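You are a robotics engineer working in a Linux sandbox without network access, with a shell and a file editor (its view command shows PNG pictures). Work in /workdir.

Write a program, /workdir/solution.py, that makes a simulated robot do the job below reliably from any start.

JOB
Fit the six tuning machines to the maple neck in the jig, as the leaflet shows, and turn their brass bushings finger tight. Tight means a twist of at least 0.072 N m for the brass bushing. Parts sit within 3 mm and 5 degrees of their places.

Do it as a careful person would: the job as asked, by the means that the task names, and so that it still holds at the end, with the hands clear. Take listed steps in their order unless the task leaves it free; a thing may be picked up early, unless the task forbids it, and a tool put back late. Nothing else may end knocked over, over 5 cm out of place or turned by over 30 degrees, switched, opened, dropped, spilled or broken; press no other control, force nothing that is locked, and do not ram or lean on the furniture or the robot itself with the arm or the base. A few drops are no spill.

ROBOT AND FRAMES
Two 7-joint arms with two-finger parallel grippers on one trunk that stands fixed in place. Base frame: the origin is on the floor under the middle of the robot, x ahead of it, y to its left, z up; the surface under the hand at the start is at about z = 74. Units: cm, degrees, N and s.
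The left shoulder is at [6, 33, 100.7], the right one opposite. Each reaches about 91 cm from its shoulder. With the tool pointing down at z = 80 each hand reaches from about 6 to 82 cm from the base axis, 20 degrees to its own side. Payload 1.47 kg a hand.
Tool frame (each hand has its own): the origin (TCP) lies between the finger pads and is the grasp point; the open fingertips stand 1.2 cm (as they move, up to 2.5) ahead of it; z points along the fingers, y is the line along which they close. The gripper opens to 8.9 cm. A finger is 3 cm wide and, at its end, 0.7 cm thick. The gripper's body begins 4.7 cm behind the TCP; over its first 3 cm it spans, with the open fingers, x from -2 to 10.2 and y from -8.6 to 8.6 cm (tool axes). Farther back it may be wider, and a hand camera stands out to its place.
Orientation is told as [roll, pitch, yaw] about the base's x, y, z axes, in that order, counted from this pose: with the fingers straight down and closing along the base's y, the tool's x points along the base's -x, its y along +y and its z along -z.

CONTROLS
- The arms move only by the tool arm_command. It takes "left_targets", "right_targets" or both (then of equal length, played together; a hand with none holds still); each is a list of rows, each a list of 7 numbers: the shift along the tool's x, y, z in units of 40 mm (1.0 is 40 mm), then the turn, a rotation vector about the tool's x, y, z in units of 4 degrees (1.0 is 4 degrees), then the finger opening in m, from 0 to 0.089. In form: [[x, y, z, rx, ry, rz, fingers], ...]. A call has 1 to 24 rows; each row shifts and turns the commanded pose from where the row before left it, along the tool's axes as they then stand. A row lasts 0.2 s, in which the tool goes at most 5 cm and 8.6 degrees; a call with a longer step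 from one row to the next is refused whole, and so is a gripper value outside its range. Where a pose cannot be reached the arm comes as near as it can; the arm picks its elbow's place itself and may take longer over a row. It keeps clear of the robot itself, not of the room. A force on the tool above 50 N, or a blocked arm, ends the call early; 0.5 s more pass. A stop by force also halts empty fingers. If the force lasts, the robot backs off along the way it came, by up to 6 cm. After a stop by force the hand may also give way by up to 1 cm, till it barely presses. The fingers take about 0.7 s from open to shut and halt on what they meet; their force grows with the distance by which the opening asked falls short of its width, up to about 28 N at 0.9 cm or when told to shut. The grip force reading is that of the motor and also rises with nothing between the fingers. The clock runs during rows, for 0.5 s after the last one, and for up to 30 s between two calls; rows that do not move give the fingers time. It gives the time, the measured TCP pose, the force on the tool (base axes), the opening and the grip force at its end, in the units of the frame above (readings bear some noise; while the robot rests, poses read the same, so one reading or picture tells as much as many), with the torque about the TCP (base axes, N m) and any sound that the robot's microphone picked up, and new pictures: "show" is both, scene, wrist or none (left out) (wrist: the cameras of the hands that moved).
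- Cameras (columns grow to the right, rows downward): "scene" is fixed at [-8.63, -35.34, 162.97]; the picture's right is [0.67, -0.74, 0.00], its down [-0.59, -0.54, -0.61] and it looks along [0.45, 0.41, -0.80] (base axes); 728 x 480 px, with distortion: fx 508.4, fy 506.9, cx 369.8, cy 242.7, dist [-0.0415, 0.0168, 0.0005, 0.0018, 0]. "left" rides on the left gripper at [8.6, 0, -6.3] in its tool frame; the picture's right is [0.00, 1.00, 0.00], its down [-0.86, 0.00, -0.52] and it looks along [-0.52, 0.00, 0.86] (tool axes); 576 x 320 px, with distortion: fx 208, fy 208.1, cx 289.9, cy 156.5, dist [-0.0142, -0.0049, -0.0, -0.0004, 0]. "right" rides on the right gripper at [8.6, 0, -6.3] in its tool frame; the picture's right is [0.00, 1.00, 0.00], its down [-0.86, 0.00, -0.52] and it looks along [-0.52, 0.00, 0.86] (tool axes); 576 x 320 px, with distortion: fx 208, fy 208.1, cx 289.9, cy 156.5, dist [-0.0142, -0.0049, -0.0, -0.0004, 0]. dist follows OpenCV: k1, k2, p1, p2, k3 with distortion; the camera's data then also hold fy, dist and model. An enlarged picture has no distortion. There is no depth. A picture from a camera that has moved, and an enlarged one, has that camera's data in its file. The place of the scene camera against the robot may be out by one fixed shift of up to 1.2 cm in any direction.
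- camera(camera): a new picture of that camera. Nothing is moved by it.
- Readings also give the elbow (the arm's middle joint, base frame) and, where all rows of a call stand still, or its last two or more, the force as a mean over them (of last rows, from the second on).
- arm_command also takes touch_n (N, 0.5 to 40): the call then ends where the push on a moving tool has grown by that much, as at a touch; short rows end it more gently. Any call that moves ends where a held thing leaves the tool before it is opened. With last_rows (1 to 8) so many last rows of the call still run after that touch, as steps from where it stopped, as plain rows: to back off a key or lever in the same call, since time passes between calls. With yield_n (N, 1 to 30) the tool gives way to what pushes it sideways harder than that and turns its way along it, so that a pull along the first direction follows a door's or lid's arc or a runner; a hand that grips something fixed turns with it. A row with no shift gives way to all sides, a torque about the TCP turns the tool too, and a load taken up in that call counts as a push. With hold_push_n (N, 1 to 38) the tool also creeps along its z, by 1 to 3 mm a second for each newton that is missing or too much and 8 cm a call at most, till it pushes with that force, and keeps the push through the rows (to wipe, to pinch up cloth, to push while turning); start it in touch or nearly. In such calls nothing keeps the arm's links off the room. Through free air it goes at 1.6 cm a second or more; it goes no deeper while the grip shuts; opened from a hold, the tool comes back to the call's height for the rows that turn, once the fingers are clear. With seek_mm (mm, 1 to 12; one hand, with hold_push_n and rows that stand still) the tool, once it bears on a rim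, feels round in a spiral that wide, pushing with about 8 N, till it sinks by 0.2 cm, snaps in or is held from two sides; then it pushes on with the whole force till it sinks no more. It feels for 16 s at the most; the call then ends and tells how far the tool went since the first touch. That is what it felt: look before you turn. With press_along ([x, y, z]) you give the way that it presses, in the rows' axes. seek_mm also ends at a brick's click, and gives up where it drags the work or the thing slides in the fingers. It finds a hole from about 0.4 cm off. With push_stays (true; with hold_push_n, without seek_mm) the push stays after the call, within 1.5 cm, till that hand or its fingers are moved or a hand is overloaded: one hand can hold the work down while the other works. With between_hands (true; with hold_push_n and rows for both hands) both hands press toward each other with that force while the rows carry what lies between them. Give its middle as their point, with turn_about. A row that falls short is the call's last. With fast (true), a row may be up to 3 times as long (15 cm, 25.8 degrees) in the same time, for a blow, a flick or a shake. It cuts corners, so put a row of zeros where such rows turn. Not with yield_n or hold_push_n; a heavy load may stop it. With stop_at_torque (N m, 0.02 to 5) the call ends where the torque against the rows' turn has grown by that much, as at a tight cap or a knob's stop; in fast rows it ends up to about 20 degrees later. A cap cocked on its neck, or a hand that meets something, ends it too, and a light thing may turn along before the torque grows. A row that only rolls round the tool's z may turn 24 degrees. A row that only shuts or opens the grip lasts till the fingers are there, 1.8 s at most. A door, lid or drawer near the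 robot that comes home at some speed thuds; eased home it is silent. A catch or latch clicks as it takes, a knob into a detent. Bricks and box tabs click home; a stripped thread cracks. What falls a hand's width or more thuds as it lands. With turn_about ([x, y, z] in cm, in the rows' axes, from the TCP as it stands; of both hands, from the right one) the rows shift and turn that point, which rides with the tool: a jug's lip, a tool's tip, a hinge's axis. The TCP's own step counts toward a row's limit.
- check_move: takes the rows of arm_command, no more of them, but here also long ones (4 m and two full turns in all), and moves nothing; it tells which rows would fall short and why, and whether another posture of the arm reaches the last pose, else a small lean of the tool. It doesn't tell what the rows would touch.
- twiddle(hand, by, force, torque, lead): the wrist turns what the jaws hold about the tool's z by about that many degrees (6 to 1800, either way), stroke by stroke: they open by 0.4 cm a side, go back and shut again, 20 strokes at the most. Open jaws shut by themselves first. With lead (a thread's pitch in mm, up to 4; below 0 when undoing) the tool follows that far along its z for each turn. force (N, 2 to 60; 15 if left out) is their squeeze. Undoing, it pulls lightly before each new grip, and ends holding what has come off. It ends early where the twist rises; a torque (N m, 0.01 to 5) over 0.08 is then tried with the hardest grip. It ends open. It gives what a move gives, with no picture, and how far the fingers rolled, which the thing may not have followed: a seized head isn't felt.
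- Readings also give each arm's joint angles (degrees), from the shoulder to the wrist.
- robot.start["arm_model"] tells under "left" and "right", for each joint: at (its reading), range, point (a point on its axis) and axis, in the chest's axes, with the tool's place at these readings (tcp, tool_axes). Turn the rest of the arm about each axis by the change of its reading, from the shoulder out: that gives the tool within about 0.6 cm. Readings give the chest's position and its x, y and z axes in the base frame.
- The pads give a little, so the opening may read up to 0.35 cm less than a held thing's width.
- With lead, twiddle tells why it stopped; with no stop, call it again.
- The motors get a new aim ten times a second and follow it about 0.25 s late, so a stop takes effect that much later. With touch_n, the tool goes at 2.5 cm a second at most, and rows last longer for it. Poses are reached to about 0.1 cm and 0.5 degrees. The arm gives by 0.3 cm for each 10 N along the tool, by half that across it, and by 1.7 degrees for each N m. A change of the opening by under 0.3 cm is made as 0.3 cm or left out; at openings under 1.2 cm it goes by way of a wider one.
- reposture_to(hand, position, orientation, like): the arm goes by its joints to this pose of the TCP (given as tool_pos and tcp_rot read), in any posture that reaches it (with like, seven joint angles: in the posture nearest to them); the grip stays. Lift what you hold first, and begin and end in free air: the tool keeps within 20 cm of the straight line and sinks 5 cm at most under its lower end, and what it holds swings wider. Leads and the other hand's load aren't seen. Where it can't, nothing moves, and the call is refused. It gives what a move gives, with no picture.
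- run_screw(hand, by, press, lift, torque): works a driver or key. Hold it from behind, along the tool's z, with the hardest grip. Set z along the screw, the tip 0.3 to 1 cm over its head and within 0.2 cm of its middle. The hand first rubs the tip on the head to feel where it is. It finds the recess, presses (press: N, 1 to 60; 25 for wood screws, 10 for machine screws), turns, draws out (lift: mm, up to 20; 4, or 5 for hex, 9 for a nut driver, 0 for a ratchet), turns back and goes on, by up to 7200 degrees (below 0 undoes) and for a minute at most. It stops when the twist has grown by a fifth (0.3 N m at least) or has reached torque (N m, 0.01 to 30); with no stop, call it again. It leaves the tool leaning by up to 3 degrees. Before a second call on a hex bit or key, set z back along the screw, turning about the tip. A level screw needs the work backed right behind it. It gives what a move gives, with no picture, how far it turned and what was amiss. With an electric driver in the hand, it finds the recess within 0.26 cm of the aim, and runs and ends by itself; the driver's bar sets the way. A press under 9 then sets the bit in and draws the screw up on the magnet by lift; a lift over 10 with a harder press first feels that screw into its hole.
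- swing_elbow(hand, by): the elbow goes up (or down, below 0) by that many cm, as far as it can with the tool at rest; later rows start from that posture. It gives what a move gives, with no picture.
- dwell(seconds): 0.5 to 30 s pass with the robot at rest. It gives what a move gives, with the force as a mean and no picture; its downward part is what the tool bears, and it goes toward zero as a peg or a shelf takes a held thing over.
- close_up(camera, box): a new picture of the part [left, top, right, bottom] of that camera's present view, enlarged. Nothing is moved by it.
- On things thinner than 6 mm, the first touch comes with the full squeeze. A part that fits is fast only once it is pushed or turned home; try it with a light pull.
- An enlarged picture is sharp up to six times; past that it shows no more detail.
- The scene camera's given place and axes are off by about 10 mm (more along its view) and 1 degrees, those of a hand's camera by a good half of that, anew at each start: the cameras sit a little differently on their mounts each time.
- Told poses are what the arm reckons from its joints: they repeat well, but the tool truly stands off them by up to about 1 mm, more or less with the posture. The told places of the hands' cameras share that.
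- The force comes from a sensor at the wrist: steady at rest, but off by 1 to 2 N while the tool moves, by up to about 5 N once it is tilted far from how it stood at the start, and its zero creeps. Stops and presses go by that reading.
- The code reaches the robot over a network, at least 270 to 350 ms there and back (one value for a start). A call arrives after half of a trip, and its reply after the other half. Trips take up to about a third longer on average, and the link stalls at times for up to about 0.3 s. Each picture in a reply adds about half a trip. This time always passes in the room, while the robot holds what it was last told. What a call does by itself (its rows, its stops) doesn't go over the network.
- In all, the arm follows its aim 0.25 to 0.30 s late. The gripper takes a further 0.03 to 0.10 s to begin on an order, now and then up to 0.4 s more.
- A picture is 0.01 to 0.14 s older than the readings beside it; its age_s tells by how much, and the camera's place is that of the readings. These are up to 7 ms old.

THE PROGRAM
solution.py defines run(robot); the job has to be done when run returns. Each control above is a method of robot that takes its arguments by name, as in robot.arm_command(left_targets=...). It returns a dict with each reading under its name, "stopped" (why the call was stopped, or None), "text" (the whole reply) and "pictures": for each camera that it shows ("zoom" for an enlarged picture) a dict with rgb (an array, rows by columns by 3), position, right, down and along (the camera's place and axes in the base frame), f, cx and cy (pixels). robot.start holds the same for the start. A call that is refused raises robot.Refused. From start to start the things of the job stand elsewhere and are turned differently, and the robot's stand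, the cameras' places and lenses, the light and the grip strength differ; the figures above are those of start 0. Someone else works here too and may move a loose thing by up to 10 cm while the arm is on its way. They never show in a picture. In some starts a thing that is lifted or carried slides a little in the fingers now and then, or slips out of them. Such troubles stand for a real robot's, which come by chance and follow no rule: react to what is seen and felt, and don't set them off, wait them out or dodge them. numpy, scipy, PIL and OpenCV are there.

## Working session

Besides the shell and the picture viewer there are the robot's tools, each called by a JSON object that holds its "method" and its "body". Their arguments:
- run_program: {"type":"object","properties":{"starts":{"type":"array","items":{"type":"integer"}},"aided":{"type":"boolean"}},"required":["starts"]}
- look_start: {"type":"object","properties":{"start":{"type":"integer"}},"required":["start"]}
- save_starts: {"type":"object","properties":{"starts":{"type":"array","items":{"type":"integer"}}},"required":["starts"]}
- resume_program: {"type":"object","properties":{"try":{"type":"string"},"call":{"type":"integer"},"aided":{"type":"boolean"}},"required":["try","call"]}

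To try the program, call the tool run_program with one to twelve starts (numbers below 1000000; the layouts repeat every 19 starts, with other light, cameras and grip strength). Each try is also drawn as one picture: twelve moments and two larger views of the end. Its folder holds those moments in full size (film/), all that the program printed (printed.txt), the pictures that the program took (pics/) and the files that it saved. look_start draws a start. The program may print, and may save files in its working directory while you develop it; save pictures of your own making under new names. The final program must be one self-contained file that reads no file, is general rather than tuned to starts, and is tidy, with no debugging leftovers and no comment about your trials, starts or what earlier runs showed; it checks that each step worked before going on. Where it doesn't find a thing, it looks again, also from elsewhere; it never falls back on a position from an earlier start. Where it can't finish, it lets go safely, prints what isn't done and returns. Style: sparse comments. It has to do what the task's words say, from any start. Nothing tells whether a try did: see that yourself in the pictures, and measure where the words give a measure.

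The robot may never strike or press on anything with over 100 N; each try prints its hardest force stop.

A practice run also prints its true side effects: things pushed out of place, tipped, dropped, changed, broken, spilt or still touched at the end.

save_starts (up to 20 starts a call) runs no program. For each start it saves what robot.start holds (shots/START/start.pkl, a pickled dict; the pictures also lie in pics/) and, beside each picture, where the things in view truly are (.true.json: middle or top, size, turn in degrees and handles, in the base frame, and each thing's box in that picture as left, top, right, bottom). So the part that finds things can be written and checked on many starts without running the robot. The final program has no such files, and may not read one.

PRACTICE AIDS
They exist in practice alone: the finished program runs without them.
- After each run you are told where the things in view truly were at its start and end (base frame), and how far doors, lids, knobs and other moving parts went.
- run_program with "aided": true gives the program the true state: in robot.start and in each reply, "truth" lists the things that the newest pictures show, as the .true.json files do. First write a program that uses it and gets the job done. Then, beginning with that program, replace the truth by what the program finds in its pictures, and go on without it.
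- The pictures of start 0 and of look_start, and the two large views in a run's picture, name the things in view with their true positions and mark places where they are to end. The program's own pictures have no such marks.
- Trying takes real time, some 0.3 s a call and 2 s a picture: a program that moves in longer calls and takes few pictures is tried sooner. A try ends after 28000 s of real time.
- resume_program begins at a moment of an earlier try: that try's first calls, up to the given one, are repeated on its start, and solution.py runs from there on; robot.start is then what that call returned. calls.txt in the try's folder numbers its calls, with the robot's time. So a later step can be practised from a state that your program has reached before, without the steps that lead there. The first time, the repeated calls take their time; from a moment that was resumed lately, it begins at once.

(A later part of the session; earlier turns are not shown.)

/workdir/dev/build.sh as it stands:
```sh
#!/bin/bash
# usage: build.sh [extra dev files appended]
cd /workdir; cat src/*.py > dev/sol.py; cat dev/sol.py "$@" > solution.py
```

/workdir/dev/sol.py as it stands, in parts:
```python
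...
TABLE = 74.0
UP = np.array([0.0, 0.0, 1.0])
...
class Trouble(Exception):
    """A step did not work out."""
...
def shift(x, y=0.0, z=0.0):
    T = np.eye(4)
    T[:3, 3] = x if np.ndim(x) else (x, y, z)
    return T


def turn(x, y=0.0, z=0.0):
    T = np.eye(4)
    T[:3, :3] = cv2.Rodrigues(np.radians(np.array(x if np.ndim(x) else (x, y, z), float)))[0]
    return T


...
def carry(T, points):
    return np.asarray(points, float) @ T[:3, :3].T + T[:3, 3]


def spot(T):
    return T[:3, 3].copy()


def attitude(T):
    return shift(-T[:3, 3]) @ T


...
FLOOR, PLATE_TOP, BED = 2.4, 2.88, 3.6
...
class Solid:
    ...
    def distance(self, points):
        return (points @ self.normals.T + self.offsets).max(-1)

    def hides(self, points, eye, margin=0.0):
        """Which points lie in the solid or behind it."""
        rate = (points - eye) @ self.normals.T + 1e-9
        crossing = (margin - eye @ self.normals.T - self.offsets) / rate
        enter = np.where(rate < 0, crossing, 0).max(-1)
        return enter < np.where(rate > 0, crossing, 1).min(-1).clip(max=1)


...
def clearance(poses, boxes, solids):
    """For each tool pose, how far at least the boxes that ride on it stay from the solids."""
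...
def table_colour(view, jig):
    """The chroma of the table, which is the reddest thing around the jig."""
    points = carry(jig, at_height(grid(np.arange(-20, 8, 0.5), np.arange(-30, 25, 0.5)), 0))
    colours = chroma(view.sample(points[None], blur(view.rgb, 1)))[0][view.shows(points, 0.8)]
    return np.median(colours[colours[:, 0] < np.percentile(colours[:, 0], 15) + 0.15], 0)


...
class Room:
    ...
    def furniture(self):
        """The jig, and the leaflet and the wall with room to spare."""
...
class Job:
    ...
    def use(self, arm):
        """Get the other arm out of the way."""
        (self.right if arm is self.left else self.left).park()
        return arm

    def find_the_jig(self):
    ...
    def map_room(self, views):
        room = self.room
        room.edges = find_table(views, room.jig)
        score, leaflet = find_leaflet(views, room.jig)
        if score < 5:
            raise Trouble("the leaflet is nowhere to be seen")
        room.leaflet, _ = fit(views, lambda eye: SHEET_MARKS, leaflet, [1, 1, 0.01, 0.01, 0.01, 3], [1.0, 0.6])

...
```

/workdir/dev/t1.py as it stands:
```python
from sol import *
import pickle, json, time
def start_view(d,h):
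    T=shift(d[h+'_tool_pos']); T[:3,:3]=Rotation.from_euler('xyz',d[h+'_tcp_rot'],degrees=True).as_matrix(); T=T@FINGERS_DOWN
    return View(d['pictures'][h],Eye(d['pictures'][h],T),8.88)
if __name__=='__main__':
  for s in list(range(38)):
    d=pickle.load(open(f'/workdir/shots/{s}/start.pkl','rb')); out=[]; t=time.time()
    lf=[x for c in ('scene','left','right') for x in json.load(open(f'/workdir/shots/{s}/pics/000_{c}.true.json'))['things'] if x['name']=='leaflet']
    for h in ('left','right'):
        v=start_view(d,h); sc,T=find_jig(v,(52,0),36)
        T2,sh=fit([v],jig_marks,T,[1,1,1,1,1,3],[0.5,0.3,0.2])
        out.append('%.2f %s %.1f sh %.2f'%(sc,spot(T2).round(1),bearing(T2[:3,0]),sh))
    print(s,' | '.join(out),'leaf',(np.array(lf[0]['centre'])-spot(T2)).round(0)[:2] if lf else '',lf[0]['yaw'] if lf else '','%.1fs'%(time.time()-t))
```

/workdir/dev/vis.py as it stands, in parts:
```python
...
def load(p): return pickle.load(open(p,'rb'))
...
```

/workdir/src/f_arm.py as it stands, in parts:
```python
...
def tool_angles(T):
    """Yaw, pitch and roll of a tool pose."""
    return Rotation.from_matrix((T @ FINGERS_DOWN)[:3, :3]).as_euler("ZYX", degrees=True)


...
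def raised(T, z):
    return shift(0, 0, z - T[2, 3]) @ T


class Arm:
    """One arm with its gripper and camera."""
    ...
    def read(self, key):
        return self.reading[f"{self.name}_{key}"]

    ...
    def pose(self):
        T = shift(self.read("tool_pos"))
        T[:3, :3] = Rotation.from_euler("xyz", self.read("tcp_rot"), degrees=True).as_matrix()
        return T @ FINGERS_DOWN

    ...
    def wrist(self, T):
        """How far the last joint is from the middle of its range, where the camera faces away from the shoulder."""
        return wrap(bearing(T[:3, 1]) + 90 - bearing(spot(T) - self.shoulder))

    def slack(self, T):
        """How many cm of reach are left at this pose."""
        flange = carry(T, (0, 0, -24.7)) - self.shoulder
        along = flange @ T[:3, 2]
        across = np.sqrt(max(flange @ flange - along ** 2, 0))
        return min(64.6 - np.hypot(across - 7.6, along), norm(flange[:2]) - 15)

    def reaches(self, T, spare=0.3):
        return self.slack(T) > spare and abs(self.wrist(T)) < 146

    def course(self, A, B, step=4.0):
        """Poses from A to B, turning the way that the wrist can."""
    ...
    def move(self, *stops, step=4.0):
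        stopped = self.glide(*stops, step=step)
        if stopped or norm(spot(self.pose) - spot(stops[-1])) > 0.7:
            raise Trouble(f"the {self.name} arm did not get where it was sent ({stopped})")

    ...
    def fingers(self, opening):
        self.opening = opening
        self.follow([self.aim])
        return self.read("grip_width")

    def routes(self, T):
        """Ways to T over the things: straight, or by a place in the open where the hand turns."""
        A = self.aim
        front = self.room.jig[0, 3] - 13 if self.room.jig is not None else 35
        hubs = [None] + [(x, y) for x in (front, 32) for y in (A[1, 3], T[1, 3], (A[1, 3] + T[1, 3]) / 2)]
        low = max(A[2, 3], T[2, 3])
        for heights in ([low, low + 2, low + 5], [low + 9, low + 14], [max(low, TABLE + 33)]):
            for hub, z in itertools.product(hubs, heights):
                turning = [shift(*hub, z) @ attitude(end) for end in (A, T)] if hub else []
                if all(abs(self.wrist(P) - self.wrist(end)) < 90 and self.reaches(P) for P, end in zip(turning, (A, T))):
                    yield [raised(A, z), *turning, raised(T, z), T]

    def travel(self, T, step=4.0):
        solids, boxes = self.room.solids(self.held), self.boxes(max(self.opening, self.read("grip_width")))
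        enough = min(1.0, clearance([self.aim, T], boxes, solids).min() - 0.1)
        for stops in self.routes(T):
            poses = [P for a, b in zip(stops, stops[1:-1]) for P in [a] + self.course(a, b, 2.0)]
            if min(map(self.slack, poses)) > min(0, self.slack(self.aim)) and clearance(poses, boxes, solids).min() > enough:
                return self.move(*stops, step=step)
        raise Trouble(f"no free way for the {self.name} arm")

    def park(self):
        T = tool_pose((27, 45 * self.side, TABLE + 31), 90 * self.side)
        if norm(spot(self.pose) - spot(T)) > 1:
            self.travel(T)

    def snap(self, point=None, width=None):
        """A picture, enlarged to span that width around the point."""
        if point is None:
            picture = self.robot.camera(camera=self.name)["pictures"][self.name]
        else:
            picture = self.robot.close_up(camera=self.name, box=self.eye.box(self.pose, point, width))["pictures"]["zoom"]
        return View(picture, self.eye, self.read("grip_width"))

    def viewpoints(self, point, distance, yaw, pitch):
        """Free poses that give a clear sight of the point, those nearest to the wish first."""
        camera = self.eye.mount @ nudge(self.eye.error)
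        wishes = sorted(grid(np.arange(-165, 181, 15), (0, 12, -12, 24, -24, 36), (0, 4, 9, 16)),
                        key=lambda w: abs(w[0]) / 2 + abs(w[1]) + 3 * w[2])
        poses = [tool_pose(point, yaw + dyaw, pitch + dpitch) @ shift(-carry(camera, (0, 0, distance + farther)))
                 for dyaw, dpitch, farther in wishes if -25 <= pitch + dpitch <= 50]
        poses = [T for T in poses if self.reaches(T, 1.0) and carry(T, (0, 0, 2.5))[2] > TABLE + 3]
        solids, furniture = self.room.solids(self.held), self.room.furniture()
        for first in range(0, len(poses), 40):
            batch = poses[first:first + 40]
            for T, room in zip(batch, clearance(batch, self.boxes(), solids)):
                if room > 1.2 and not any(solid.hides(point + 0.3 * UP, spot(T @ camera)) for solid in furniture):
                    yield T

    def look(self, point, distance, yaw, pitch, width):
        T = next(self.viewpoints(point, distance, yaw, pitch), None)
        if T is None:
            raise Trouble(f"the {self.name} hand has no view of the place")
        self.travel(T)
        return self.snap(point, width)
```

```bash
cd /workdir && python3 - <<'E'
p='src/f_arm.py'; s=open(p).read()
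a=s.index('    def routes(self, T):'); b=s.index('    def park(self):')
s=s[:a]+'''    def routes(self, T):
        """Level ways to T over the things: straight, or by a place in the open where the hand turns."""
        A = self.aim
        front = self.room.jig[0, 3] - 13
        hubs = [None] + [(x, y) for x in (front, 32) for y in (A[1, 3], T[1, 3], (A[1, 3] + T[1, 3]) / 2)]
        low, high = sorted((A[2, 3], T[2, 3]))
        yield [A, T]
        for heights in ([high, low, high + 2, high + 5], TABLE + np.array([11, 14, 18, 23]), [TABLE + 32]):
            for hub, z in itertools.product(hubs, heights):
                turning = [shift(*hub, z) @ attitude(end) for end in (A, T)] if hub else []
                if all(abs(self.wrist(P) - self.wrist(end)) < 90 and self.reaches(P) for P, end in zip(turning, (A, T))):
                    yield [raised(A, z), *turning, raised(T, z)]

    def way_to(self, T):
        solids, boxes = self.room.solids(self.held), self.boxes(max(self.opening, self.read("grip_width")))
        above = [shift(0, 0, 12) @ end for end in (self.aim, T)]
        enough = min(1.0, clearance(above, boxes, solids).min() - 0.1)
        for stops in self.routes(T):
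            poses = [P for a, b in zip(stops, stops[1:]) for P in [a] + self.course(a, b, 2.0)]
            if (min(map(self.slack, poses)) > min(0, self.slack(self.aim) - 0.1)
                    and clearance(poses, boxes, solids).min() > enough):
                return [P for P in stops if not np.allclose(P, self.aim) and not np.allclose(P, T)] + [T]
        return None

    def travel(self, T, step=4.0):
        stops = self.way_to(T)
        if stops is None:
            raise Trouble(f"no free way for the {self.name} arm")
        self.move(*stops, step=step)

'''+s[b:]
s=s.replace("solids, furniture = self.room.solids(self.held), self.room.furniture()","solids = self.room.solids(self.held)\n        screens = [solid for solid in self.room.furniture() if solid.distance(point) > 0]")
s=s.replace("solid.hides(point + 0.3 * UP, spot(T @ camera)) for solid in furniture","solid.hides(point, spot(T @ camera)) for solid in screens")
s=s.replace('''        T = next(self.viewpoints(point, distance, yaw, pitch), None)
        if T is None:
            raise Trouble(f"the {self.name} hand has no view of the place")
        self.travel(T)
        return self.snap(point, width)
''','''        for T in itertools.islice(self.viewpoints(point, distance, yaw, pitch), 8):
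            stops = self.way_to(T)
            if stops:
                self.move(*stops)
                return self.snap(point, width)
        raise Trouble(f"the {self.name} hand has no view of the place")
''')
open(p,'w').write(s)
E
cat > dev/mock.py <<'E'
from layouts import *
class Mock:
    def __init__(self,s):
        self.start=pickle.load(open(f'/workdir/shots/{s}/start.pkl','rb')); self.r={k:v for k,v in self.start.items() if k!='pictures'}
        self.T={h:start_view(self.start,h).tool for h in('left','right')}; self.rows=0; self.calls=0
    def arm_command(self,**k):
        self.calls+=1
        for h in self.T:
            for r in k.get(h+'_targets',[]):
                assert norm(r[:3])*4<=5 and norm(r[3:6])*4<=8.6,r
                self.T[h]=self.T[h]@shift(np.array(r[:3])*4)@turn(np.array(r[3:6])*4); self.r[h+'_grip_width']=r[6]*100; self.rows+=1
            self.r[h+'_tool_pos']=spot(self.T[h]).tolist(); self.r[h+'_tcp_rot']=tool_angles(self.T[h])[::-1].tolist()
        return dict(self.r)
def setup(s):
    m=Mock(s); job=Job(m); job.room.jig,views=job.find_the_jig()
    for v in views: v.eye.table=table_colour(v,job.room.jig)
    job.map_room(views); return m,job
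if __name__=='__main__':
  Arm.snap=lambda self,*a,**k:None
  for s in range(19):
    m,job=setup(s); t=time.time(); out=[]
    for arm in job.arms:
        job.use(arm).fingers(2.2); mid=carry(job.room.jig,(0,0,PLATE_TOP))
        for yaw,pitch in ((0, 14), (90, 22), (90, -14), (-90, -8), (-90, 14)):
            try: arm.look(mid,22,yaw*arm.side,pitch,30); a=tool_angles(arm.pose); out.append('%d/%d/%d'%(a[0],a[1],norm(spot(arm.pose@arm.eye.mount)-mid)))
            except Trouble as e: out.append(str(e))
        arm.look(carry(job.room.jig, (-2, 28 * arm.side + 10, 0)), 40, 0, 12, 200); out.append('|')
    print(s,spot(job.room.jig)[:2].round(),*out,m.rows,'%.1f'%(time.time()-t))
E
dev/build.sh dev/c1.py && cd dev && python3 mock.py
```

```text
0 [43.  4.] 0/14/22 89/22/22 89/-13/22 -89/-7/22 -89/13/22 | 0/14/22 -89/21/22 -89/-13/22 89/-7/21 90/14/21 | 194 0.4
1 [53. 14.] 15/14/21 89/22/21 89/-14/21 -90/-7/21 -90/13/21 | 0/2/21 -89/22/22 -90/-2/21 90/-7/22 90/2/22 | 196 0.4
2 [48.  9.] 15/14/22 90/22/22 90/-13/22 -90/-7/21 -90/14/21 | 0/14/21 -89/22/21 -90/-13/21 90/-7/21 89/13/21 | 197 0.4
3 [64.  4.] 15/14/21 89/22/21 75/-14/21 -90/-7/22 -90/13/21 | -15/2/21 -90/22/21 -60/-13/22 90/-7/21 89/2/21 | 209 0.4
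4 [58.  3.] 14/14/21 90/22/21 89/-14/21 -90/-7/21 -90/13/21 | 0/14/22 -90/22/22 -74/-14/22 89/-7/22 90/13/22 | 196 0.4
5 [48.  3.] 0/14/21 90/21/21 89/-13/22 -90/-7/22 -89/14/22 | 0/14/21 -90/22/21 -89/-13/21 89/-7/21 89/13/22 | 196 0.4
6 [44. -7.] 0/14/22 89/22/22 89/-13/22 -90/-7/21 -89/13/22 | 0/14/21 -90/22/21 -89/-13/21 90/-7/21 89/13/21 | 211 0.4
7 [48. 13.] 14/14/22 89/22/21 89/-14/22 -90/-7/21 -90/13/22 | 0/14/22 -89/21/21 -74/-13/21 90/-7/22 90/13/22 | 199 0.4
8 [48. 13.] 14/14/21 89/22/21 90/-13/22 -90/-7/22 -90/13/21 | 0/14/22 -89/22/22 -74/-13/21 89/-7/22 89/14/22 | 199 0.4
9 [43. 12.] 15/14/22 89/22/22 89/-14/21 -90/-7/22 -90/13/22 | 0/14/21 -89/21/22 -90/-13/22 90/-7/22 90/13/22 | 197 0.4
10 [53. -2.] 0/14/22 89/22/22 89/-13/21 -89/-7/22 -89/13/22 | -15/13/22 -89/22/22 -90/-13/22 90/-7/22 89/14/22 | 192 0.4
11 [48. -1.] 0/14/22 90/22/22 89/-13/22 -90/-7/22 -89/13/21 | 0/14/21 -89/22/21 -90/-13/21 90/-7/22 90/13/22 | 193 0.4
12 [57. -1.] 15/14/22 89/22/22 89/-14/21 -90/-7/22 -90/13/21 | -14/14/22 -89/22/22 -90/-14/22 89/-7/21 89/13/21 | 193 0.4
13 [54.  3.] 15/14/22 90/22/21 89/-14/21 -90/-7/22 -89/14/22 | 0/14/22 -90/22/22 -89/-14/22 89/-7/22 90/14/22 | 193 0.4
14 [53.  8.] 15/14/22 90/22/21 90/-14/22 -90/-7/21 -90/13/21 | 0/14/22 -90/22/22 -74/-13/22 90/-7/22 89/13/22 | 196 0.4
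15 [49.  3.] 0/14/21 90/22/21 89/-13/22 -90/-7/21 -90/13/21 | 0/14/21 -90/22/21 -90/-13/21 89/-7/21 89/13/21 | 196 0.4
16 [49. -1.] 0/14/21 90/22/22 89/-13/22 -90/-7/21 -89/13/21 | 0/14/21 -89/21/21 -90/-13/21 90/-7/21 90/13/21 | 195 0.4
17 [54.  3.] 15/14/22 90/22/22 90/-13/22 -89/-7/22 -89/14/21 | 0/14/21 -90/22/22 -89/-14/21 90/-7/21 89/13/21 | 195 0.4
18 [49. -3.] 0/14/22 89/22/21 90/-13/22 -90/-7/22 -89/13/22 | 0/14/22 -89/22/22 -89/-14/22 90/-7/22 90/13/22 | 194 0.4
```

{"method": "run_program", "body": {"starts": [0,3,1,18], "aided": true}}

```text
start 0: the program crashed; ended at 24 s after 12 calls; force stops 0; side effects: none; picture: runs/013_start0/film.png
truly, at the start (base frame, cm): maple neck middle [30.7, 23.9, 75.4], turned -93.0 degrees; tuning machine middle [38.6, -10.4, 75.9], turned 80.0 degrees; tuning machine middle [23.8, -32.4, 75.9], turned 95.0 degrees; tuning machine middle [66.8, -18.4, 75.9], turned 140.0 degrees; tuning machine middle [54.3, -31.7, 75.9], turned -34.0 degrees; tuning machine middle [57.4, -8.9, 75.9], turned 169.0 degrees; tuning machine middle [50.5, -15.1, 75.9], turned 114.0 degrees; brass bushing middle [42.7, -33.1, 74.7], turned 171.0 degrees; brass bushing middle [41.7, -16.6, 74.7], turned -98.0 degrees; brass bushing middle [22.4, -4.9, 74.7], turned -60.0 degrees; brass bushing middle [42.1, -27.1, 74.7], turned 109.0 degrees; brass bushing middle [23.0, 13.6, 74.7], turned 94.0 degrees; brass bushing middle [42.1, -20.3, 74.7], turned -83.0 degrees; leaflet middle [63.5, 23.2, 87.3], turned -88.0 degrees; small peg board middle [28.5, -16.0, 74.9], turned -90.0 degrees
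truly, at the end (base frame, cm): maple neck middle [30.7, 23.9, 75.4], turned -93.0 degrees; tuning machine middle [38.6, -10.4, 75.9], turned 80.0 degrees; tuning machine middle [23.8, -32.4, 75.9], turned 95.0 degrees; tuning machine middle [66.8, -18.4, 75.9], turned 140.0 degrees; tuning machine middle [54.3, -31.7, 75.9], turned -34.0 degrees; tuning machine middle [57.4, -8.9, 75.9], turned 169.0 degrees; tuning machine middle [50.5, -15.1, 75.9], turned 114.0 degrees; brass bushing middle [42.7, -33.1, 74.7], turned 171.0 degrees; brass bushing middle [41.7, -16.6, 74.7], turned -98.0 degrees; brass bushing middle [22.4, -4.9, 74.7], turned -60.0 degrees; brass bushing middle [42.1, -27.1, 74.7], turned 109.0 degrees; brass bushing middle [23.0, 13.6, 74.7], turned 94.0 degrees; brass bushing middle [42.1, -20.3, 74.7], turned -83.0 degrees; leaflet middle [63.5, 23.2, 87.3], turned -88.0 degrees; small peg board middle [28.5, -16.0, 74.9], turned -90.0 degrees
clock 23.1 real 18.847967863082886 5
Traceback (most recent call last):
  File "solution.py", line 833, in run
    job.get_bearings()
    ~~~~~~~~~~~~~~~~^^
  File "solution.py", line 811, in get_bearings
    views.append(arm.look(carry(self.room.jig, (-2, 28 * arm.side + 10, 0)), 40, 0, 12, 200))
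                 ~~~~~~~~^^^^^^^^^^^^^^^^^^^^^^^^^^^^^^^^^^^^^^^^^^^^^^^^^^^^^^^^^^^^^^^^^^^
  File "solution.py", line 751, in look
    raise Trouble(f"the {self.name} hand has no view of the place")
<run_path>.Trouble: the left hand has no view of the place

start 3: the program crashed; ended at 27 s after 13 calls; force stops 0; side effects: none; picture: runs/013_start3/film.png
truly, at the start (base frame, cm): maple neck middle [52.6, 40.3, 75.4], turned 85.0 degrees; tuning machine middle [66.5, -23.1, 75.9], turned -107.0 degrees; tuning machine middle [49.4, -32.0, 75.9], turned -119.0 degrees; tuning machine middle [76.4, -14.6, 75.9], turned 57.0 degrees; tuning machine middle [77.4, -31.1, 75.9], turned -115.0 degrees; tuning machine middle [63.4, -8.6, 75.9], turned 125.0 degrees; tuning machine middle [85.5, -11.0, 75.9], turned 93.0 degrees; brass bushing middle [50.8, 1.6, 74.7], turned 15.0 degrees; brass bushing middle [55.5, -23.0, 74.6], turned -14.0 degrees; brass bushing middle [42.9, -24.7, 74.7], turned 61.0 degrees; brass bushing middle [44.8, -5.9, 74.7], turned -124.0 degrees; brass bushing middle [57.8, -14.2, 74.7], turned 95.0 degrees; brass bushing middle [57.7, -18.3, 74.7], turned -127.0 degrees; small peg board middle [49.4, -16.5, 74.9], turned -86.0 degrees; leaflet middle [83.6, 16.1, 87.3], turned -87.0 degrees
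truly, at the end (base frame, cm): maple neck middle [52.6, 40.3, 75.4], turned 85.0 degrees; tuning machine middle [66.5, -23.1, 75.9], turned -107.0 degrees; tuning machine middle [49.4, -32.0, 75.9], turned -119.0 degrees; tuning machine middle [76.4, -14.6, 75.9], turned 57.0 degrees; tuning machine middle [77.4, -31.1, 75.9], turned -115.0 degrees; tuning machine middle [63.4, -8.6, 75.9], turned 125.0 degrees; tuning machine middle [85.5, -11.0, 75.9], turned 93.0 degrees; brass bushing middle [50.8, 1.6, 74.7], turned 15.0 degrees; brass bushing middle [55.5, -23.0, 74.6], turned -14.0 degrees; brass bushing middle [42.9, -24.7, 74.7], turned 61.0 degrees; brass bushing middle [44.8, -5.9, 74.7], turned -124.0 degrees; brass bushing middle [57.8, -14.2, 74.7], turned 95.0 degrees; brass bushing middle [57.7, -18.3, 74.7], turned -127.0 degrees; leaflet middle [83.6, 16.1, 87.3], turned -87.0 degrees; small peg board middle [49.4, -16.5, 74.9], turned -86.0 degrees
clock 26.9 real 22.761834621429443 5
Traceback (most recent call last):
  File "solution.py", line 833, in run
    job.get_bearings()
    ~~~~~~~~~~~~~~~~^^
  File "solution.py", line 811, in get_bearings
    views.append(arm.look(carry(self.room.jig, (-2, 28 * arm.side + 10, 0)), 40, 0, 12, 200))
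                 ~~~~~~~~^^^^^^^^^^^^^^^^^^^^^^^^^^^^^^^^^^^^^^^^^^^^^^^^^^^^^^^^^^^^^^^^^^^
  File "solution.py", line 751, in look
    raise Trouble(f"the {self.name} hand has no view of the place")
<run_path>.Trouble: the left hand has no view of the place

start 1: the program ran to its end; ended at 189 s after 89 calls; force stops 0; side effects: none; picture: runs/013_start1/film.png
truly, at the start (base frame, cm): maple neck middle [38.5, 40.4, 75.4], turned -87.0 degrees; tuning machine middle [40.9, -22.5, 75.9], turned 135.0 degrees; tuning machine middle [47.7, -7.8, 75.9], turned 154.0 degrees; tuning machine middle [73.7, -2.0, 75.9], turned 45.0 degrees; tuning machine middle [54.7, 2.6, 75.9], turned -129.0 degrees; tuning machine middle [40.3, 6.8, 75.9], turned 21.0 degrees; tuning machine middle [60.8, -7.2, 75.9], turned -173.0 degrees; brass bushing middle [45.5, 24.2, 74.7], turned -14.0 degrees; brass bushing middle [73.8, -14.1, 74.7], turned 145.0 degrees; brass bushing middle [48.5, -2.0, 74.7], turned 24.0 degrees; brass bushing middle [66.0, -7.8, 74.7], turned 111.0 degrees; brass bushing middle [34.2, -18.9, 74.7], turned 17.0 degrees; brass bushing middle [46.9, -17.1, 74.7], turned -85.0 degrees; small peg board middle [38.5, -6.0, 74.9], turned -90.0 degrees; leaflet middle [71.7, 27.0, 87.3], turned -87.0 degrees
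truly, at the end (base frame, cm): maple neck middle [38.5, 40.4, 75.4], turned -87.0 degrees; tuning machine middle [40.9, -22.5, 75.9], turned 135.0 degrees; tuning machine middle [47.7, -7.8, 75.9], turned 154.0 degrees; tuning machine middle [73.7, -2.0, 75.9], turned 45.0 degrees; tuning machine middle [54.7, 2.6, 75.9], turned -129.0 degrees; tuning machine middle [40.3, 6.8, 75.9], turned 21.0 degrees; tuning machine middle [54.1, -9.9, 75.9], turned 179.0 degrees; brass bushing middle [45.5, 24.2, 74.7], turned -14.0 degrees; brass bushing middle [73.8, -14.1, 74.7], turned 145.0 degrees; brass bushing middle [48.5, -2.0, 74.7], turned 24.0 degrees; brass bushing middle [66.0, -7.8, 74.7], turned 111.0 degrees; brass bushing middle [34.2, -18.9, 74.7], turned 17.0 degrees; brass bushing middle [46.9, -17.1, 74.7], turned -85.0 degrees
left [-0.21  0.37 -0.54  0.4   0.05 -0.08] [53.66 13.37 74.16] [ 0.01 -0.15  0.67] [-0.48950028  0.11947799]
right [-0.59  0.25 -0.54 -0.26  0.04  0.03] [53.45 13.17 74.14] [-0.14  0.08  0.06] [-0.46809816  0.12299109]
edges [-23.   30.5 -51.5  71.5] leaflet [62.2 26.8 74.1] 3.830950473923463 69.5 54.00530648231506
clock 187.2 real 133.49464750289917 37

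start 18: the program ran to its end; ended at 167 s after 88 calls; force stops 0; side effects: none; picture: runs/013_start18/film.png
truly, at the start (base frame, cm): maple neck middle [35.5, 22.3, 75.4], turned 81.0 degrees; tuning machine middle [48.2, -15.1, 75.9], turned -99.0 degrees; tuning machine middle [58.1, -33.4, 75.9], turned -23.0 degrees; tuning machine middle [65.9, -16.6, 75.9], turned -1.0 degrees; tuning machine middle [55.1, -25.5, 75.9], turned -177.0 degrees; tuning machine middle [48.9, -38.7, 75.9], turned -124.0 degrees; tuning machine middle [45.3, -28.5, 75.9], turned 40.0 degrees; brass bushing middle [39.2, -30.6, 74.7], turned 82.0 degrees; brass bushing middle [47.7, -22.7, 74.7], turned -176.0 degrees; brass bushing middle [40.2, -12.0, 74.7], turned -92.0 degrees; brass bushing middle [35.9, -25.6, 74.7], turned -25.0 degrees; brass bushing middle [32.3, -12.1, 75.7], turned 169.0 degrees; brass bushing middle [62.0, -17.5, 74.7], turned -117.0 degrees; leaflet middle [66.7, 11.0, 87.3], turned -85.0 degrees; small peg board middle [32.3, -15.2, 74.9], turned -103.0 degrees
truly, at the end (base frame, cm): maple neck middle [35.5, 22.3, 75.4], turned 81.0 degrees; tuning machine middle [48.2, -15.1, 75.9], turned -99.0 degrees; tuning machine middle [62.9, -38.9, 75.9], turned -33.0 degrees; tuning machine middle [65.9, -16.6, 75.9], turned -1.0 degrees; tuning machine middle [55.1, -25.5, 75.9], turned -177.0 degrees; tuning machine middle [48.9, -38.7, 75.9], turned -124.0 degrees; tuning machine middle [45.3, -28.5, 75.9], turned 40.0 degrees; brass bushing middle [39.2, -30.6, 74.7], turned 82.0 degrees; brass bushing middle [47.7, -22.7, 74.7], turned -176.0 degrees; brass bushing middle [40.2, -12.0, 74.7], turned -92.0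 degrees; brass bushing middle [35.9, -25.6, 74.7], turned -25.0 degrees; brass bushing middle [32.3, -12.1, 75.7], turned 169.0 degrees; brass bushing middle [62.0, -17.5, 74.7], turned -117.0 degrees; small peg board middle [32.3, -15.2, 74.9], turned -103.0 degrees; leaflet middle [66.7, 11.0, 87.3], turned -85.0 degrees
left [ 0.28 -0.3   0.35  0.15  0.41 -0.44] [48.54 -1.77 73.94] [-0.17  0.01  0.19] [-0.5299139   0.12577629]
right [-0.33 -0.11  0.41 -0.17  0.08 -0.49] [48.45 -1.92 74.06] [-0.13  0.18  0.06] [-0.5484457   0.09058356]
edges [-23.   31.  -52.   71.5] leaflet [57.2 10.2 74.1] 4.842692840445153 65.9 51.42740345001221
tile -14 22 the right arm did not get where it was sent (None)
clock 165.5 real 125.19839286804199 36
```

```bash
cd /workdir && sed -n 52,62p runs/013_start18/calls.txt | cut -c1-300; sed -i 's/if solid.distance(point) > 0\]/if solid.distance(point) > 0.05]/' src/f_arm.py
```

```text
52 95.9 s arm_command
53 96.2 s close_up
54 98.0 s arm_command
55 103.7 s arm_command
56 106.9 s arm_command
57 107.2 s close_up
58 113.0 s arm_command
59 115.9 s arm_command
60 116.2 s close_up
61 118.0 s arm_command
62 118.4 s close_up
```

View /workdir/runs/013_start18/film.png

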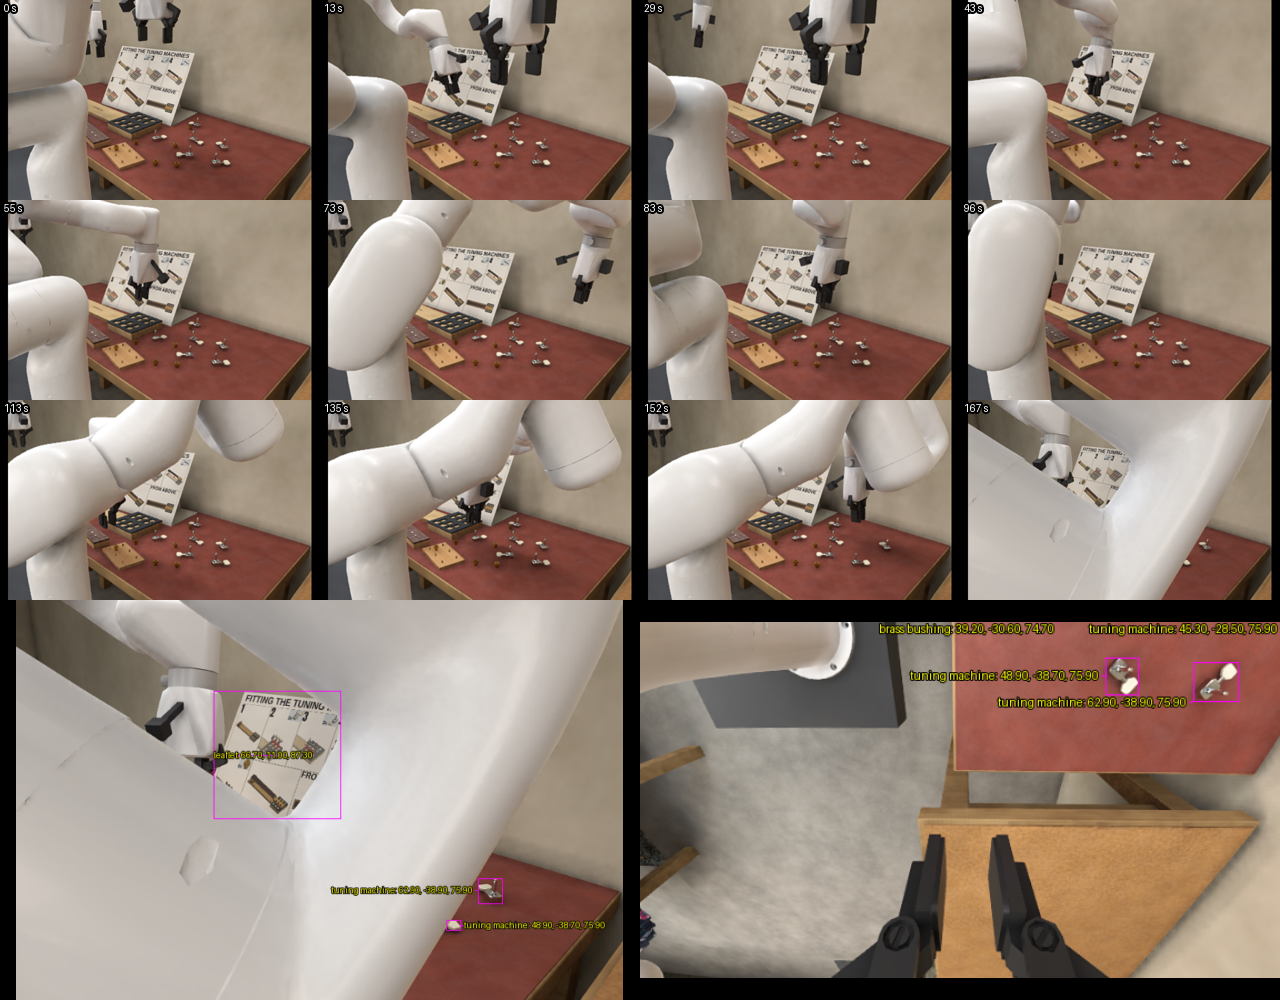

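```bash
cd /workdir && cat > dev/spy.py <<'E'
_note=Arm.note
def note_spy(self,reply,aim=None):
    r=_note(self,reply,aim)
    extra=[l for l in reply['text'].split('\n') if not l.startswith(('left_','right_','chest','clock'))]
    miss=norm(spot(aim)-spot(self.pose)) if aim is not None else 0
    with open('moves.txt','a') as f: print('%.0f'%reply['clock'],self.name[0],spot(self.pose).round(2),tool_angles(self.pose).round(1),'u %.0f'%self.wrist(self.pose),'J',np.round(self.read('joint angles')).astype(int),'el',np.round(self.read('elbow')).astype(int),'w',self.read('grip_width'),'F',self.read('ft_force'),'miss %.2f'%miss,extra or '',file=f)
    return r
Arm.note=note_spy
E
dev/build.sh dev/spy.py dev/c1.py
```

```text
(no output)
```

{"method": "run_program", "body": {"starts": [0,3,18,6,17,2], "aided": true}}

```text
start 0: the program ran to its end; ended at 177 s after 89 calls; force stops 0; side effects: none; picture: runs/014_start0/film.png
truly, at the start (base frame, cm): maple neck middle [30.7, 23.9, 75.4], turned -93.0 degrees; tuning machine middle [38.6, -10.4, 75.9], turned 80.0 degrees; tuning machine middle [23.8, -32.4, 75.9], turned 95.0 degrees; tuning machine middle [66.8, -18.4, 75.9], turned 140.0 degrees; tuning machine middle [54.3, -31.7, 75.9], turned -34.0 degrees; tuning machine middle [57.4, -8.9, 75.9], turned 169.0 degrees; tuning machine middle [50.5, -15.1, 75.9], turned 114.0 degrees; brass bushing middle [42.7, -33.1, 74.7], turned 171.0 degrees; brass bushing middle [41.7, -16.6, 74.7], turned -98.0 degrees; brass bushing middle [22.4, -4.9, 74.7], turned -60.0 degrees; brass bushing middle [42.1, -27.1, 74.7], turned 109.0 degrees; brass bushing middle [23.0, 13.6, 74.7], turned 94.0 degrees; brass bushing middle [42.1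, -20.3, 74.7], turned -83.0 degrees; leaflet middle [63.5, 23.2, 87.3], turned -88.0 degrees; small peg board middle [28.5, -16.0, 74.9], turned -90.0 degrees
truly, at the end (base frame, cm): maple neck middle [30.7, 23.9, 75.4], turned -93.0 degrees; tuning machine middle [38.6, -10.4, 75.9], turned 80.0 degrees; tuning machine middle [23.8, -32.4, 75.9], turned 95.0 degrees; tuning machine middle [66.8, -18.4, 75.9], turned 140.0 degrees; tuning machine middle [54.3, -31.7, 75.9], turned -34.0 degrees; tuning machine middle [57.4, -8.9, 75.9], turned 169.0 degrees; tuning machine middle [50.5, -15.1, 75.9], turned 114.0 degrees; brass bushing middle [42.7, -33.1, 74.7], turned 171.0 degrees; brass bushing middle [41.7, -16.6, 74.7], turned -98.0 degrees; brass bushing middle [22.4, -4.9, 74.7], turned -60.0 degrees; brass bushing middle [42.1, -27.1, 74.7], turned 109.0 degrees; brass bushing middle [23.0, 13.6, 74.7], turned 94.0 degrees; brass bushing middle [42.1, -20.3, 74.7], turned -83.0 degrees; leaflet middle [63.5, 23.2, 87.3], turned -88.0 degrees; small peg board middle [28.5, -16.0, 74.9], turned -90.0 degrees
left [-0.64  0.22  0.23 -0.24 -0.35  0.06] [43.48  3.2  73.99] [ 0.02 -0.07 -0.48] [-0.49184155  0.03590512]
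right [-0.3  -0.14  0.74  0.04  0.2   0.52] [43.51  3.14 74.11] [-0.05 -0.01 -0.08] [-0.43019748  0.02374578]
edges [-23.   31.  -51.5  71. ] leaflet [54.1 22.6 74.1] 2.0906719524568507 67.8 55.491982221603394
clock 175.5 real 157.79134321212769 37

start 3: the program ran to its end; ended at 201 s after 93 calls; force stops 0; side effects: none; picture: runs/014_start3/film.png
truly, at the start (base frame, cm): maple neck middle [52.6, 40.3, 75.4], turned 85.0 degrees; tuning machine middle [66.5, -23.1, 75.9], turned -107.0 degrees; tuning machine middle [49.4, -32.0, 75.9], turned -119.0 degrees; tuning machine middle [76.4, -14.6, 75.9], turned 57.0 degrees; tuning machine middle [77.4, -31.1, 75.9], turned -115.0 degrees; tuning machine middle [63.4, -8.6, 75.9], turned 125.0 degrees; tuning machine middle [85.5, -11.0, 75.9], turned 93.0 degrees; brass bushing middle [50.8, 1.6, 74.7], turned 15.0 degrees; brass bushing middle [55.5, -23.0, 74.6], turned -14.0 degrees; brass bushing middle [42.9, -24.7, 74.7], turned 61.0 degrees; brass bushing middle [44.8, -5.9, 74.7], turned -124.0 degrees; brass bushing middle [57.8, -14.2, 74.7], turned 95.0 degrees; brass bushing middle [57.7, -18.3, 74.7], turned -127.0 degrees; small peg board middle [49.4, -16.5, 74.9], turned -86.0 degrees; leaflet middle [83.6, 16.1, 87.3], turned -87.0 degrees
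truly, at the end (base frame, cm): maple neck middle [52.6, 40.3, 75.4], turned 85.0 degrees; tuning machine middle [66.5, -23.1, 75.9], turned -107.0 degrees; tuning machine middle [49.4, -32.0, 75.9], turned -119.0 degrees; tuning machine middle [76.4, -14.6, 75.9], turned 57.0 degrees; tuning machine middle [77.4, -31.1, 75.9], turned -115.0 degrees; tuning machine middle [63.4, -8.6, 75.9], turned 125.0 degrees; tuning machine middle [85.5, -11.0, 75.9], turned 93.0 degrees; brass bushing middle [50.8, 1.6, 74.7], turned 15.0 degrees; brass bushing middle [55.5, -23.0, 74.6], turned -14.0 degrees; brass bushing middle [42.9, -24.7, 74.7], turned 61.0 degrees; brass bushing middle [44.8, -5.9, 74.7], turned -124.0 degrees; brass bushing middle [57.8, -14.2, 74.7], turned 95.0 degrees; brass bushing middle [57.7, -18.3, 74.7], turned -127.0 degrees; leaflet middle [83.6, 16.1, 87.3], turned -87.0 degrees; small peg board middle [49.4, -16.5, 74.9], turned -86.0 degrees
left [-0.7  -0.25  0.58  0.02 -0.12 -0.53] [63.63  3.15 74.  ] [-0.04 -0.01  0.09] [-0.5205145   0.10537505]
right [ 0.11  0.24  0.01 -0.2  -0.06 -0.84] [63.56  3.17 74.1 ] [-0.05  0.02  0.2 ] [-0.49322653  0.08798957]
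edges [-23.5  30.5 -51.5  71. ] leaflet [74.2 15.8 74.1] 2.9917010246214333 73.6 62.76999592781067
clock 199.7 real 173.99640274047852 37

start 18: the program ran to its end; ended at 168 s after 86 calls; force stops 0; side effects: none; picture: runs/014_start18/film.png
truly, at the start (base frame, cm): maple neck middle [35.5, 22.3, 75.4], turned 81.0 degrees; tuning machine middle [48.2, -15.1, 75.9], turned -99.0 degrees; tuning machine middle [58.1, -33.4, 75.9], turned -23.0 degrees; tuning machine middle [65.9, -16.6, 75.9], turned -1.0 degrees; tuning machine middle [55.1, -25.5, 75.9], turned -177.0 degrees; tuning machine middle [48.9, -38.7, 75.9], turned -124.0 degrees; tuning machine middle [45.3, -28.5, 75.9], turned 40.0 degrees; brass bushing middle [39.2, -30.6, 74.7], turned 82.0 degrees; brass bushing middle [47.7, -22.7, 74.7], turned -176.0 degrees; brass bushing middle [40.2, -12.0, 74.7], turned -92.0 degrees; brass bushing middle [35.9, -25.6, 74.7], turned -25.0 degrees; brass bushing middle [32.3, -12.1, 75.7], turned 169.0 degrees; brass bushing middle [62.0, -17.5, 74.7], turned -117.0 degrees; leaflet middle [66.7, 11.0, 87.3], turned -85.0 degrees; small peg board middle [32.3, -15.2, 74.9], turned -103.0 degrees
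truly, at the end (base frame, cm): maple neck middle [35.5, 22.3, 75.4], turned 81.0 degrees; tuning machine middle [48.2, -15.1, 75.9], turned -99.0 degrees; tuning machine middle [58.1, -33.4, 75.9], turned -23.0 degrees; tuning machine middle [65.9, -16.6, 75.9], turned -1.0 degrees; tuning machine middle [55.1, -25.5, 75.9], turned -177.0 degrees; tuning machine middle [48.9, -38.7, 75.9], turned -124.0 degrees; tuning machine middle [45.3, -28.5, 75.9], turned 40.0 degrees; brass bushing middle [39.2, -30.6, 74.7], turned 82.0 degrees; brass bushing middle [47.7, -22.7, 74.7], turned -176.0 degrees; brass bushing middle [40.2, -12.0, 74.7], turned -92.0 degrees; brass bushing middle [35.9, -25.6, 74.7], turned -25.0 degrees; brass bushing middle [32.3, -12.1, 75.7], turned 169.0 degrees; brass bushing middle [62.0, -17.5, 74.7], turned -117.0 degrees; small peg board middle [32.3, -15.2, 74.9], turned -103.0 degrees; leaflet middle [66.7, 11.0, 87.3], turned -85.0 degrees
left [ 0.3  -0.33  0.39  0.11  0.35  0.03] [48.53 -1.78 73.9 ] [-0.07  0.06 -0.3 ] [-0.5299139   0.12577629]
right [-0.33 -0.1   0.37 -0.18  0.06 -0.38] [48.45 -1.91 74.11] [-0.05  0.17 -0.06] [-0.5484457   0.09058356]
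edges [-23.   30.5 -52.   71. ] leaflet [57.2 10.2 74.1] 4.520474425618848 64.3 54.777958154678345
tile -14 22 the right arm did not get where it was sent (None)
clock 167.1 real 150.65514206886292 36

start 6: the program crashed; ended at 6 s after 2 calls; force stops 0; side effects: none; picture: runs/014_start6/film.png
truly, at the start (base frame, cm): maple neck middle [31.6, 26.6, 75.4], turned 80.0 degrees; tuning machine middle [45.8, -20.3, 75.9], turned 82.0 degrees; tuning machine middle [44.7, -31.7, 75.9], turned 117.0 degrees; tuning machine middle [41.7, -41.0, 75.9], turned -154.0 degrees; tuning machine middle [27.9, -39.5, 75.9], turned 148.0 degrees; tuning machine middle [61.9, -28.6, 75.9], turned -13.0 degrees; tuning machine middle [53.6, -34.7, 75.9], turned 101.0 degrees; brass bushing middle [57.5, -22.7, 74.7], turned 27.0 degrees; brass bushing middle [32.7, -7.6, 74.7], turned -35.0 degrees; brass bushing middle [53.6, -24.4, 74.7], turned -117.0 degrees; brass bushing middle [42.0, -25.2, 74.7], turned 55.0 degrees; brass bushing middle [26.3, -24.0, 75.7], turned -108.0 degrees; brass bushing middle [28.5, -12.8, 74.7], turned 82.0 degrees; small peg board middle [26.1, -27.7, 74.9], turned -90.0 degrees; leaflet middle [62.3, 5.2, 87.3], turned -90.0 degrees
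truly, at the end (base frame, cm): maple neck middle [31.6, 26.6, 75.4], turned 80.0 degrees; tuning machine middle [45.8, -20.3, 75.9], turned 82.0 degrees; tuning machine middle [44.7, -31.7, 75.9], turned 117.0 degrees; tuning machine middle [41.7, -41.0, 75.9], turned -154.0 degrees; tuning machine middle [27.9, -39.5, 75.9], turned 148.0 degrees; tuning machine middle [61.9, -28.6, 75.9], turned -13.0 degrees; tuning machine middle [53.6, -34.7, 75.9], turned 101.0 degrees; brass bushing middle [57.5, -22.7, 74.7], turned 27.0 degrees; brass bushing middle [32.7, -7.6, 74.7], turned -35.0 degrees; brass bushing middle [53.6, -24.4, 74.7], turned -117.0 degrees; brass bushing middle [42.0, -25.2, 74.7], turned 55.0 degrees; brass bushing middle [26.3, -24.0, 75.7], turned -108.0 degrees; brass bushing middle [28.5, -12.8, 74.7], turned 82.0 degrees; small peg board middle [26.1, -27.7, 74.9], turned -90.0 degrees; leaflet middle [62.3, 5.2, 87.3], turned -90.0 degrees
clock 0.0 real 6.454087257385254 0
Traceback (most recent call last):
  File "solution.py", line 841, in run
    job.get_bearings()
    ~~~~~~~~~~~~~~~~^^
  File "solution.py", line 809, in get_bearings
    self.use(arm).fingers(2.2)
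    ~~~~~~~~^^^^^
  File "solution.py", line 764, in use
    (self.right if arm is self.left else self.left).park()
    ~~~~~~~~~~~~~~~~~~~~~~~~~~~~~~~~~~~~~~~~~~~~~~~~~~~~^^
  File "solution.py", line 719, in park
    self.travel(T)
    ~~~~~~~~~~~^^^
  File "solution.py", line 714, in travel
    self.move(*stops, step=step)
    ~~~~~~~~~^^^^^^^^^^^^^^^^^^^
  File "solution.py", line 671, in move
    stopped = self.glide(*stops, step=step)
  File "solution.py", line 668, in glide
    return self.follow(poses, **options)
           ~~~~~~~~~~~^^^^^^^^^^^^^^^^^^
  File "solution.py", line 658, in follow
    stopped = self.note(self.robot.arm_command(**{f"{self.name}_targets": rows}, **options), chunk[-1])
                        ~~~~~~~~~~~~~~~~~~~~~~^^^^^^^^^^^^^^^^^^^^^^^^^^^^^^^^^^^^^^^^^^^^^
Refused: row 1 steps farther than a row can; nothing moved

start 17: the program ran to its end; ended at 177 s after 86 calls; force stops 0; side effects: none; picture: runs/014_start17/film.png
truly, at the start (base frame, cm): maple neck middle [37.0, 29.2, 75.4], turned -93.0 degrees; tuning machine middle [50.5, -9.3, 75.9], turned 157.0 degrees; tuning machine middle [50.5, -23.6, 75.9], turned 68.0 degrees; tuning machine middle [35.1, -29.6, 75.9], turned -134.0 degrees; tuning machine middle [72.0, -11.3, 75.9], turned -155.0 degrees; tuning machine middle [58.0, -9.2, 75.9], turned 101.0 degrees; tuning machine middle [70.5, -25.5, 75.9], turned 79.0 degrees; brass bushing middle [46.1, 13.1, 74.7], turned -106.0 degrees; brass bushing middle [51.1, -14.9, 74.7], turned 52.0 degrees; brass bushing middle [32.8, -4.6, 74.7], turned 69.0 degrees; brass bushing middle [36.8, -24.1, 74.7], turned -101.0 degrees; brass bushing middle [63.5, -18.2, 74.7], turned -24.0 degrees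; brass bushing middle [34.3, -14.7, 75.7], turned 110.0 degrees; small peg board middle [37.1, -13.6, 74.9], turned -87.0 degrees; leaflet middle [72.3, 16.0, 87.3], turned -86.0 degrees
truly, at the end (base frame, cm): maple neck middle [37.0, 29.2, 75.4], turned -93.0 degrees; tuning machine middle [50.5, -9.3, 75.9], turned 157.0 degrees; tuning machine middle [50.5, -23.6, 75.9], turned 68.0 degrees; tuning machine middle [35.1, -29.6, 75.9], turned -134.0 degrees; tuning machine middle [72.0, -11.3, 75.9], turned -155.0 degrees; tuning machine middle [58.0, -9.2, 75.9], turned 101.0 degrees; tuning machine middle [70.5, -25.5, 75.9], turned 79.0 degrees; brass bushing middle [46.1, 13.1, 74.7], turned -106.0 degrees; brass bushing middle [51.1, -14.9, 74.7], turned 52.0 degrees; brass bushing middle [32.8, -4.6, 74.7], turned 69.0 degrees; brass bushing middle [36.8, -24.1, 74.7], turned -101.0 degrees; brass bushing middle [63.5, -18.2, 74.7], turned -24.0 degrees; brass bushing middle [34.3, -14.7, 75.7], turned 110.0 degrees; small peg board middle [37.1, -13.6, 74.9], turned -87.0 degrees
left [-0.15 -0.25 -1.03  0.69  0.03 -0.2 ] [53.61  3.14 73.96] [-0.03 -0.03 -0.16] [-0.51316833  0.09481239]
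right [ 0.65 -0.18  0.83 -0.06  0.55  0.15] [53.5   3.16 74.12] [-0.01  0.06  0.19] [-0.47437048  0.07474518]
edges [-23.   30.5 -51.5  71. ] leaflet [62.7 15.3 74.1] 3.997500945045174 69.4 55.5007963180542
clock 175.6 real 152.66040468215942 37

start 2: the program ran to its end; ended at 193 s after 89 calls; force stops 0; side effects: none; picture: runs/014_start2/film.png
truly, at the start (base frame, cm): maple neck middle [36.6, 26.5, 75.4], turned -94.0 degrees; tuning machine middle [51.0, -10.6, 75.9], turned 14.0 degrees; tuning machine middle [53.7, -2.2, 75.9], turned 138.0 degrees; tuning machine middle [49.9, -24.6, 75.9], turned -47.0 degrees; tuning machine middle [67.0, -8.9, 75.9], turned 16.0 degrees; tuning machine middle [37.1, -27.3, 75.9], turned 98.0 degrees; tuning machine middle [43.1, -10.5, 75.9], turned -131.0 degrees; brass bushing middle [30.4, -24.1, 74.7], turned 126.0 degrees; brass bushing middle [37.4, -5.5, 75.7], turned -46.0 degrees; brass bushing middle [26.9, 14.8, 74.7], turned -63.0 degrees; brass bushing middle [38.7, -21.5, 74.7], turned -87.0 degrees; brass bushing middle [26.0, 9.5, 74.7], turned -59.0 degrees; brass bushing middle [44.1, -25.7, 74.7], turned -63.0 degrees; leaflet middle [69.1, 18.0, 87.3], turned -91.0 degrees; small peg board middle [34.1, -11.2, 74.9], turned -86.0 degrees
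truly, at the end (base frame, cm): maple neck middle [36.6, 26.5, 75.4], turned -94.0 degrees; tuning machine middle [51.0, -10.6, 75.9], turned 14.0 degrees; tuning machine middle [53.7, -2.2, 75.9], turned 138.0 degrees; tuning machine middle [49.9, -24.6, 75.9], turned -47.0 degrees; tuning machine middle [67.0, -8.9, 75.9], turned 16.0 degrees; tuning machine middle [37.1, -27.3, 75.9], turned 98.0 degrees; tuning machine middle [43.1, -10.5, 75.9], turned -131.0 degrees; brass bushing middle [30.4, -24.1, 74.7], turned 126.0 degrees; brass bushing middle [37.4, -5.5, 75.7], turned -46.0 degrees; brass bushing middle [26.9, 14.8, 74.7], turned -63.0 degrees; brass bushing middle [38.7, -21.5, 74.7], turned -87.0 degrees; brass bushing middle [44.1, -25.7, 74.7], turned -63.0 degrees
left [-0.04  0.45  1.28 -0.23 -0.11 -0.09] [48.54  8.25 74.04] [ 0.04  0.16 -0.55] [-0.5288546   0.11413908]
right [-0.2  -0.07  0.24 -0.03 -0.38 -0.22] [48.47  8.21 74.1 ] [-0.09  0.13 -0.14] [-0.45636344  0.10362816]
edges [-23.  31. -52.  71.] leaflet [59.5 18.  74.1] -1.127595907450362 71.3 58.89054751396179
clock 191.8 real 167.20023846626282 37
```

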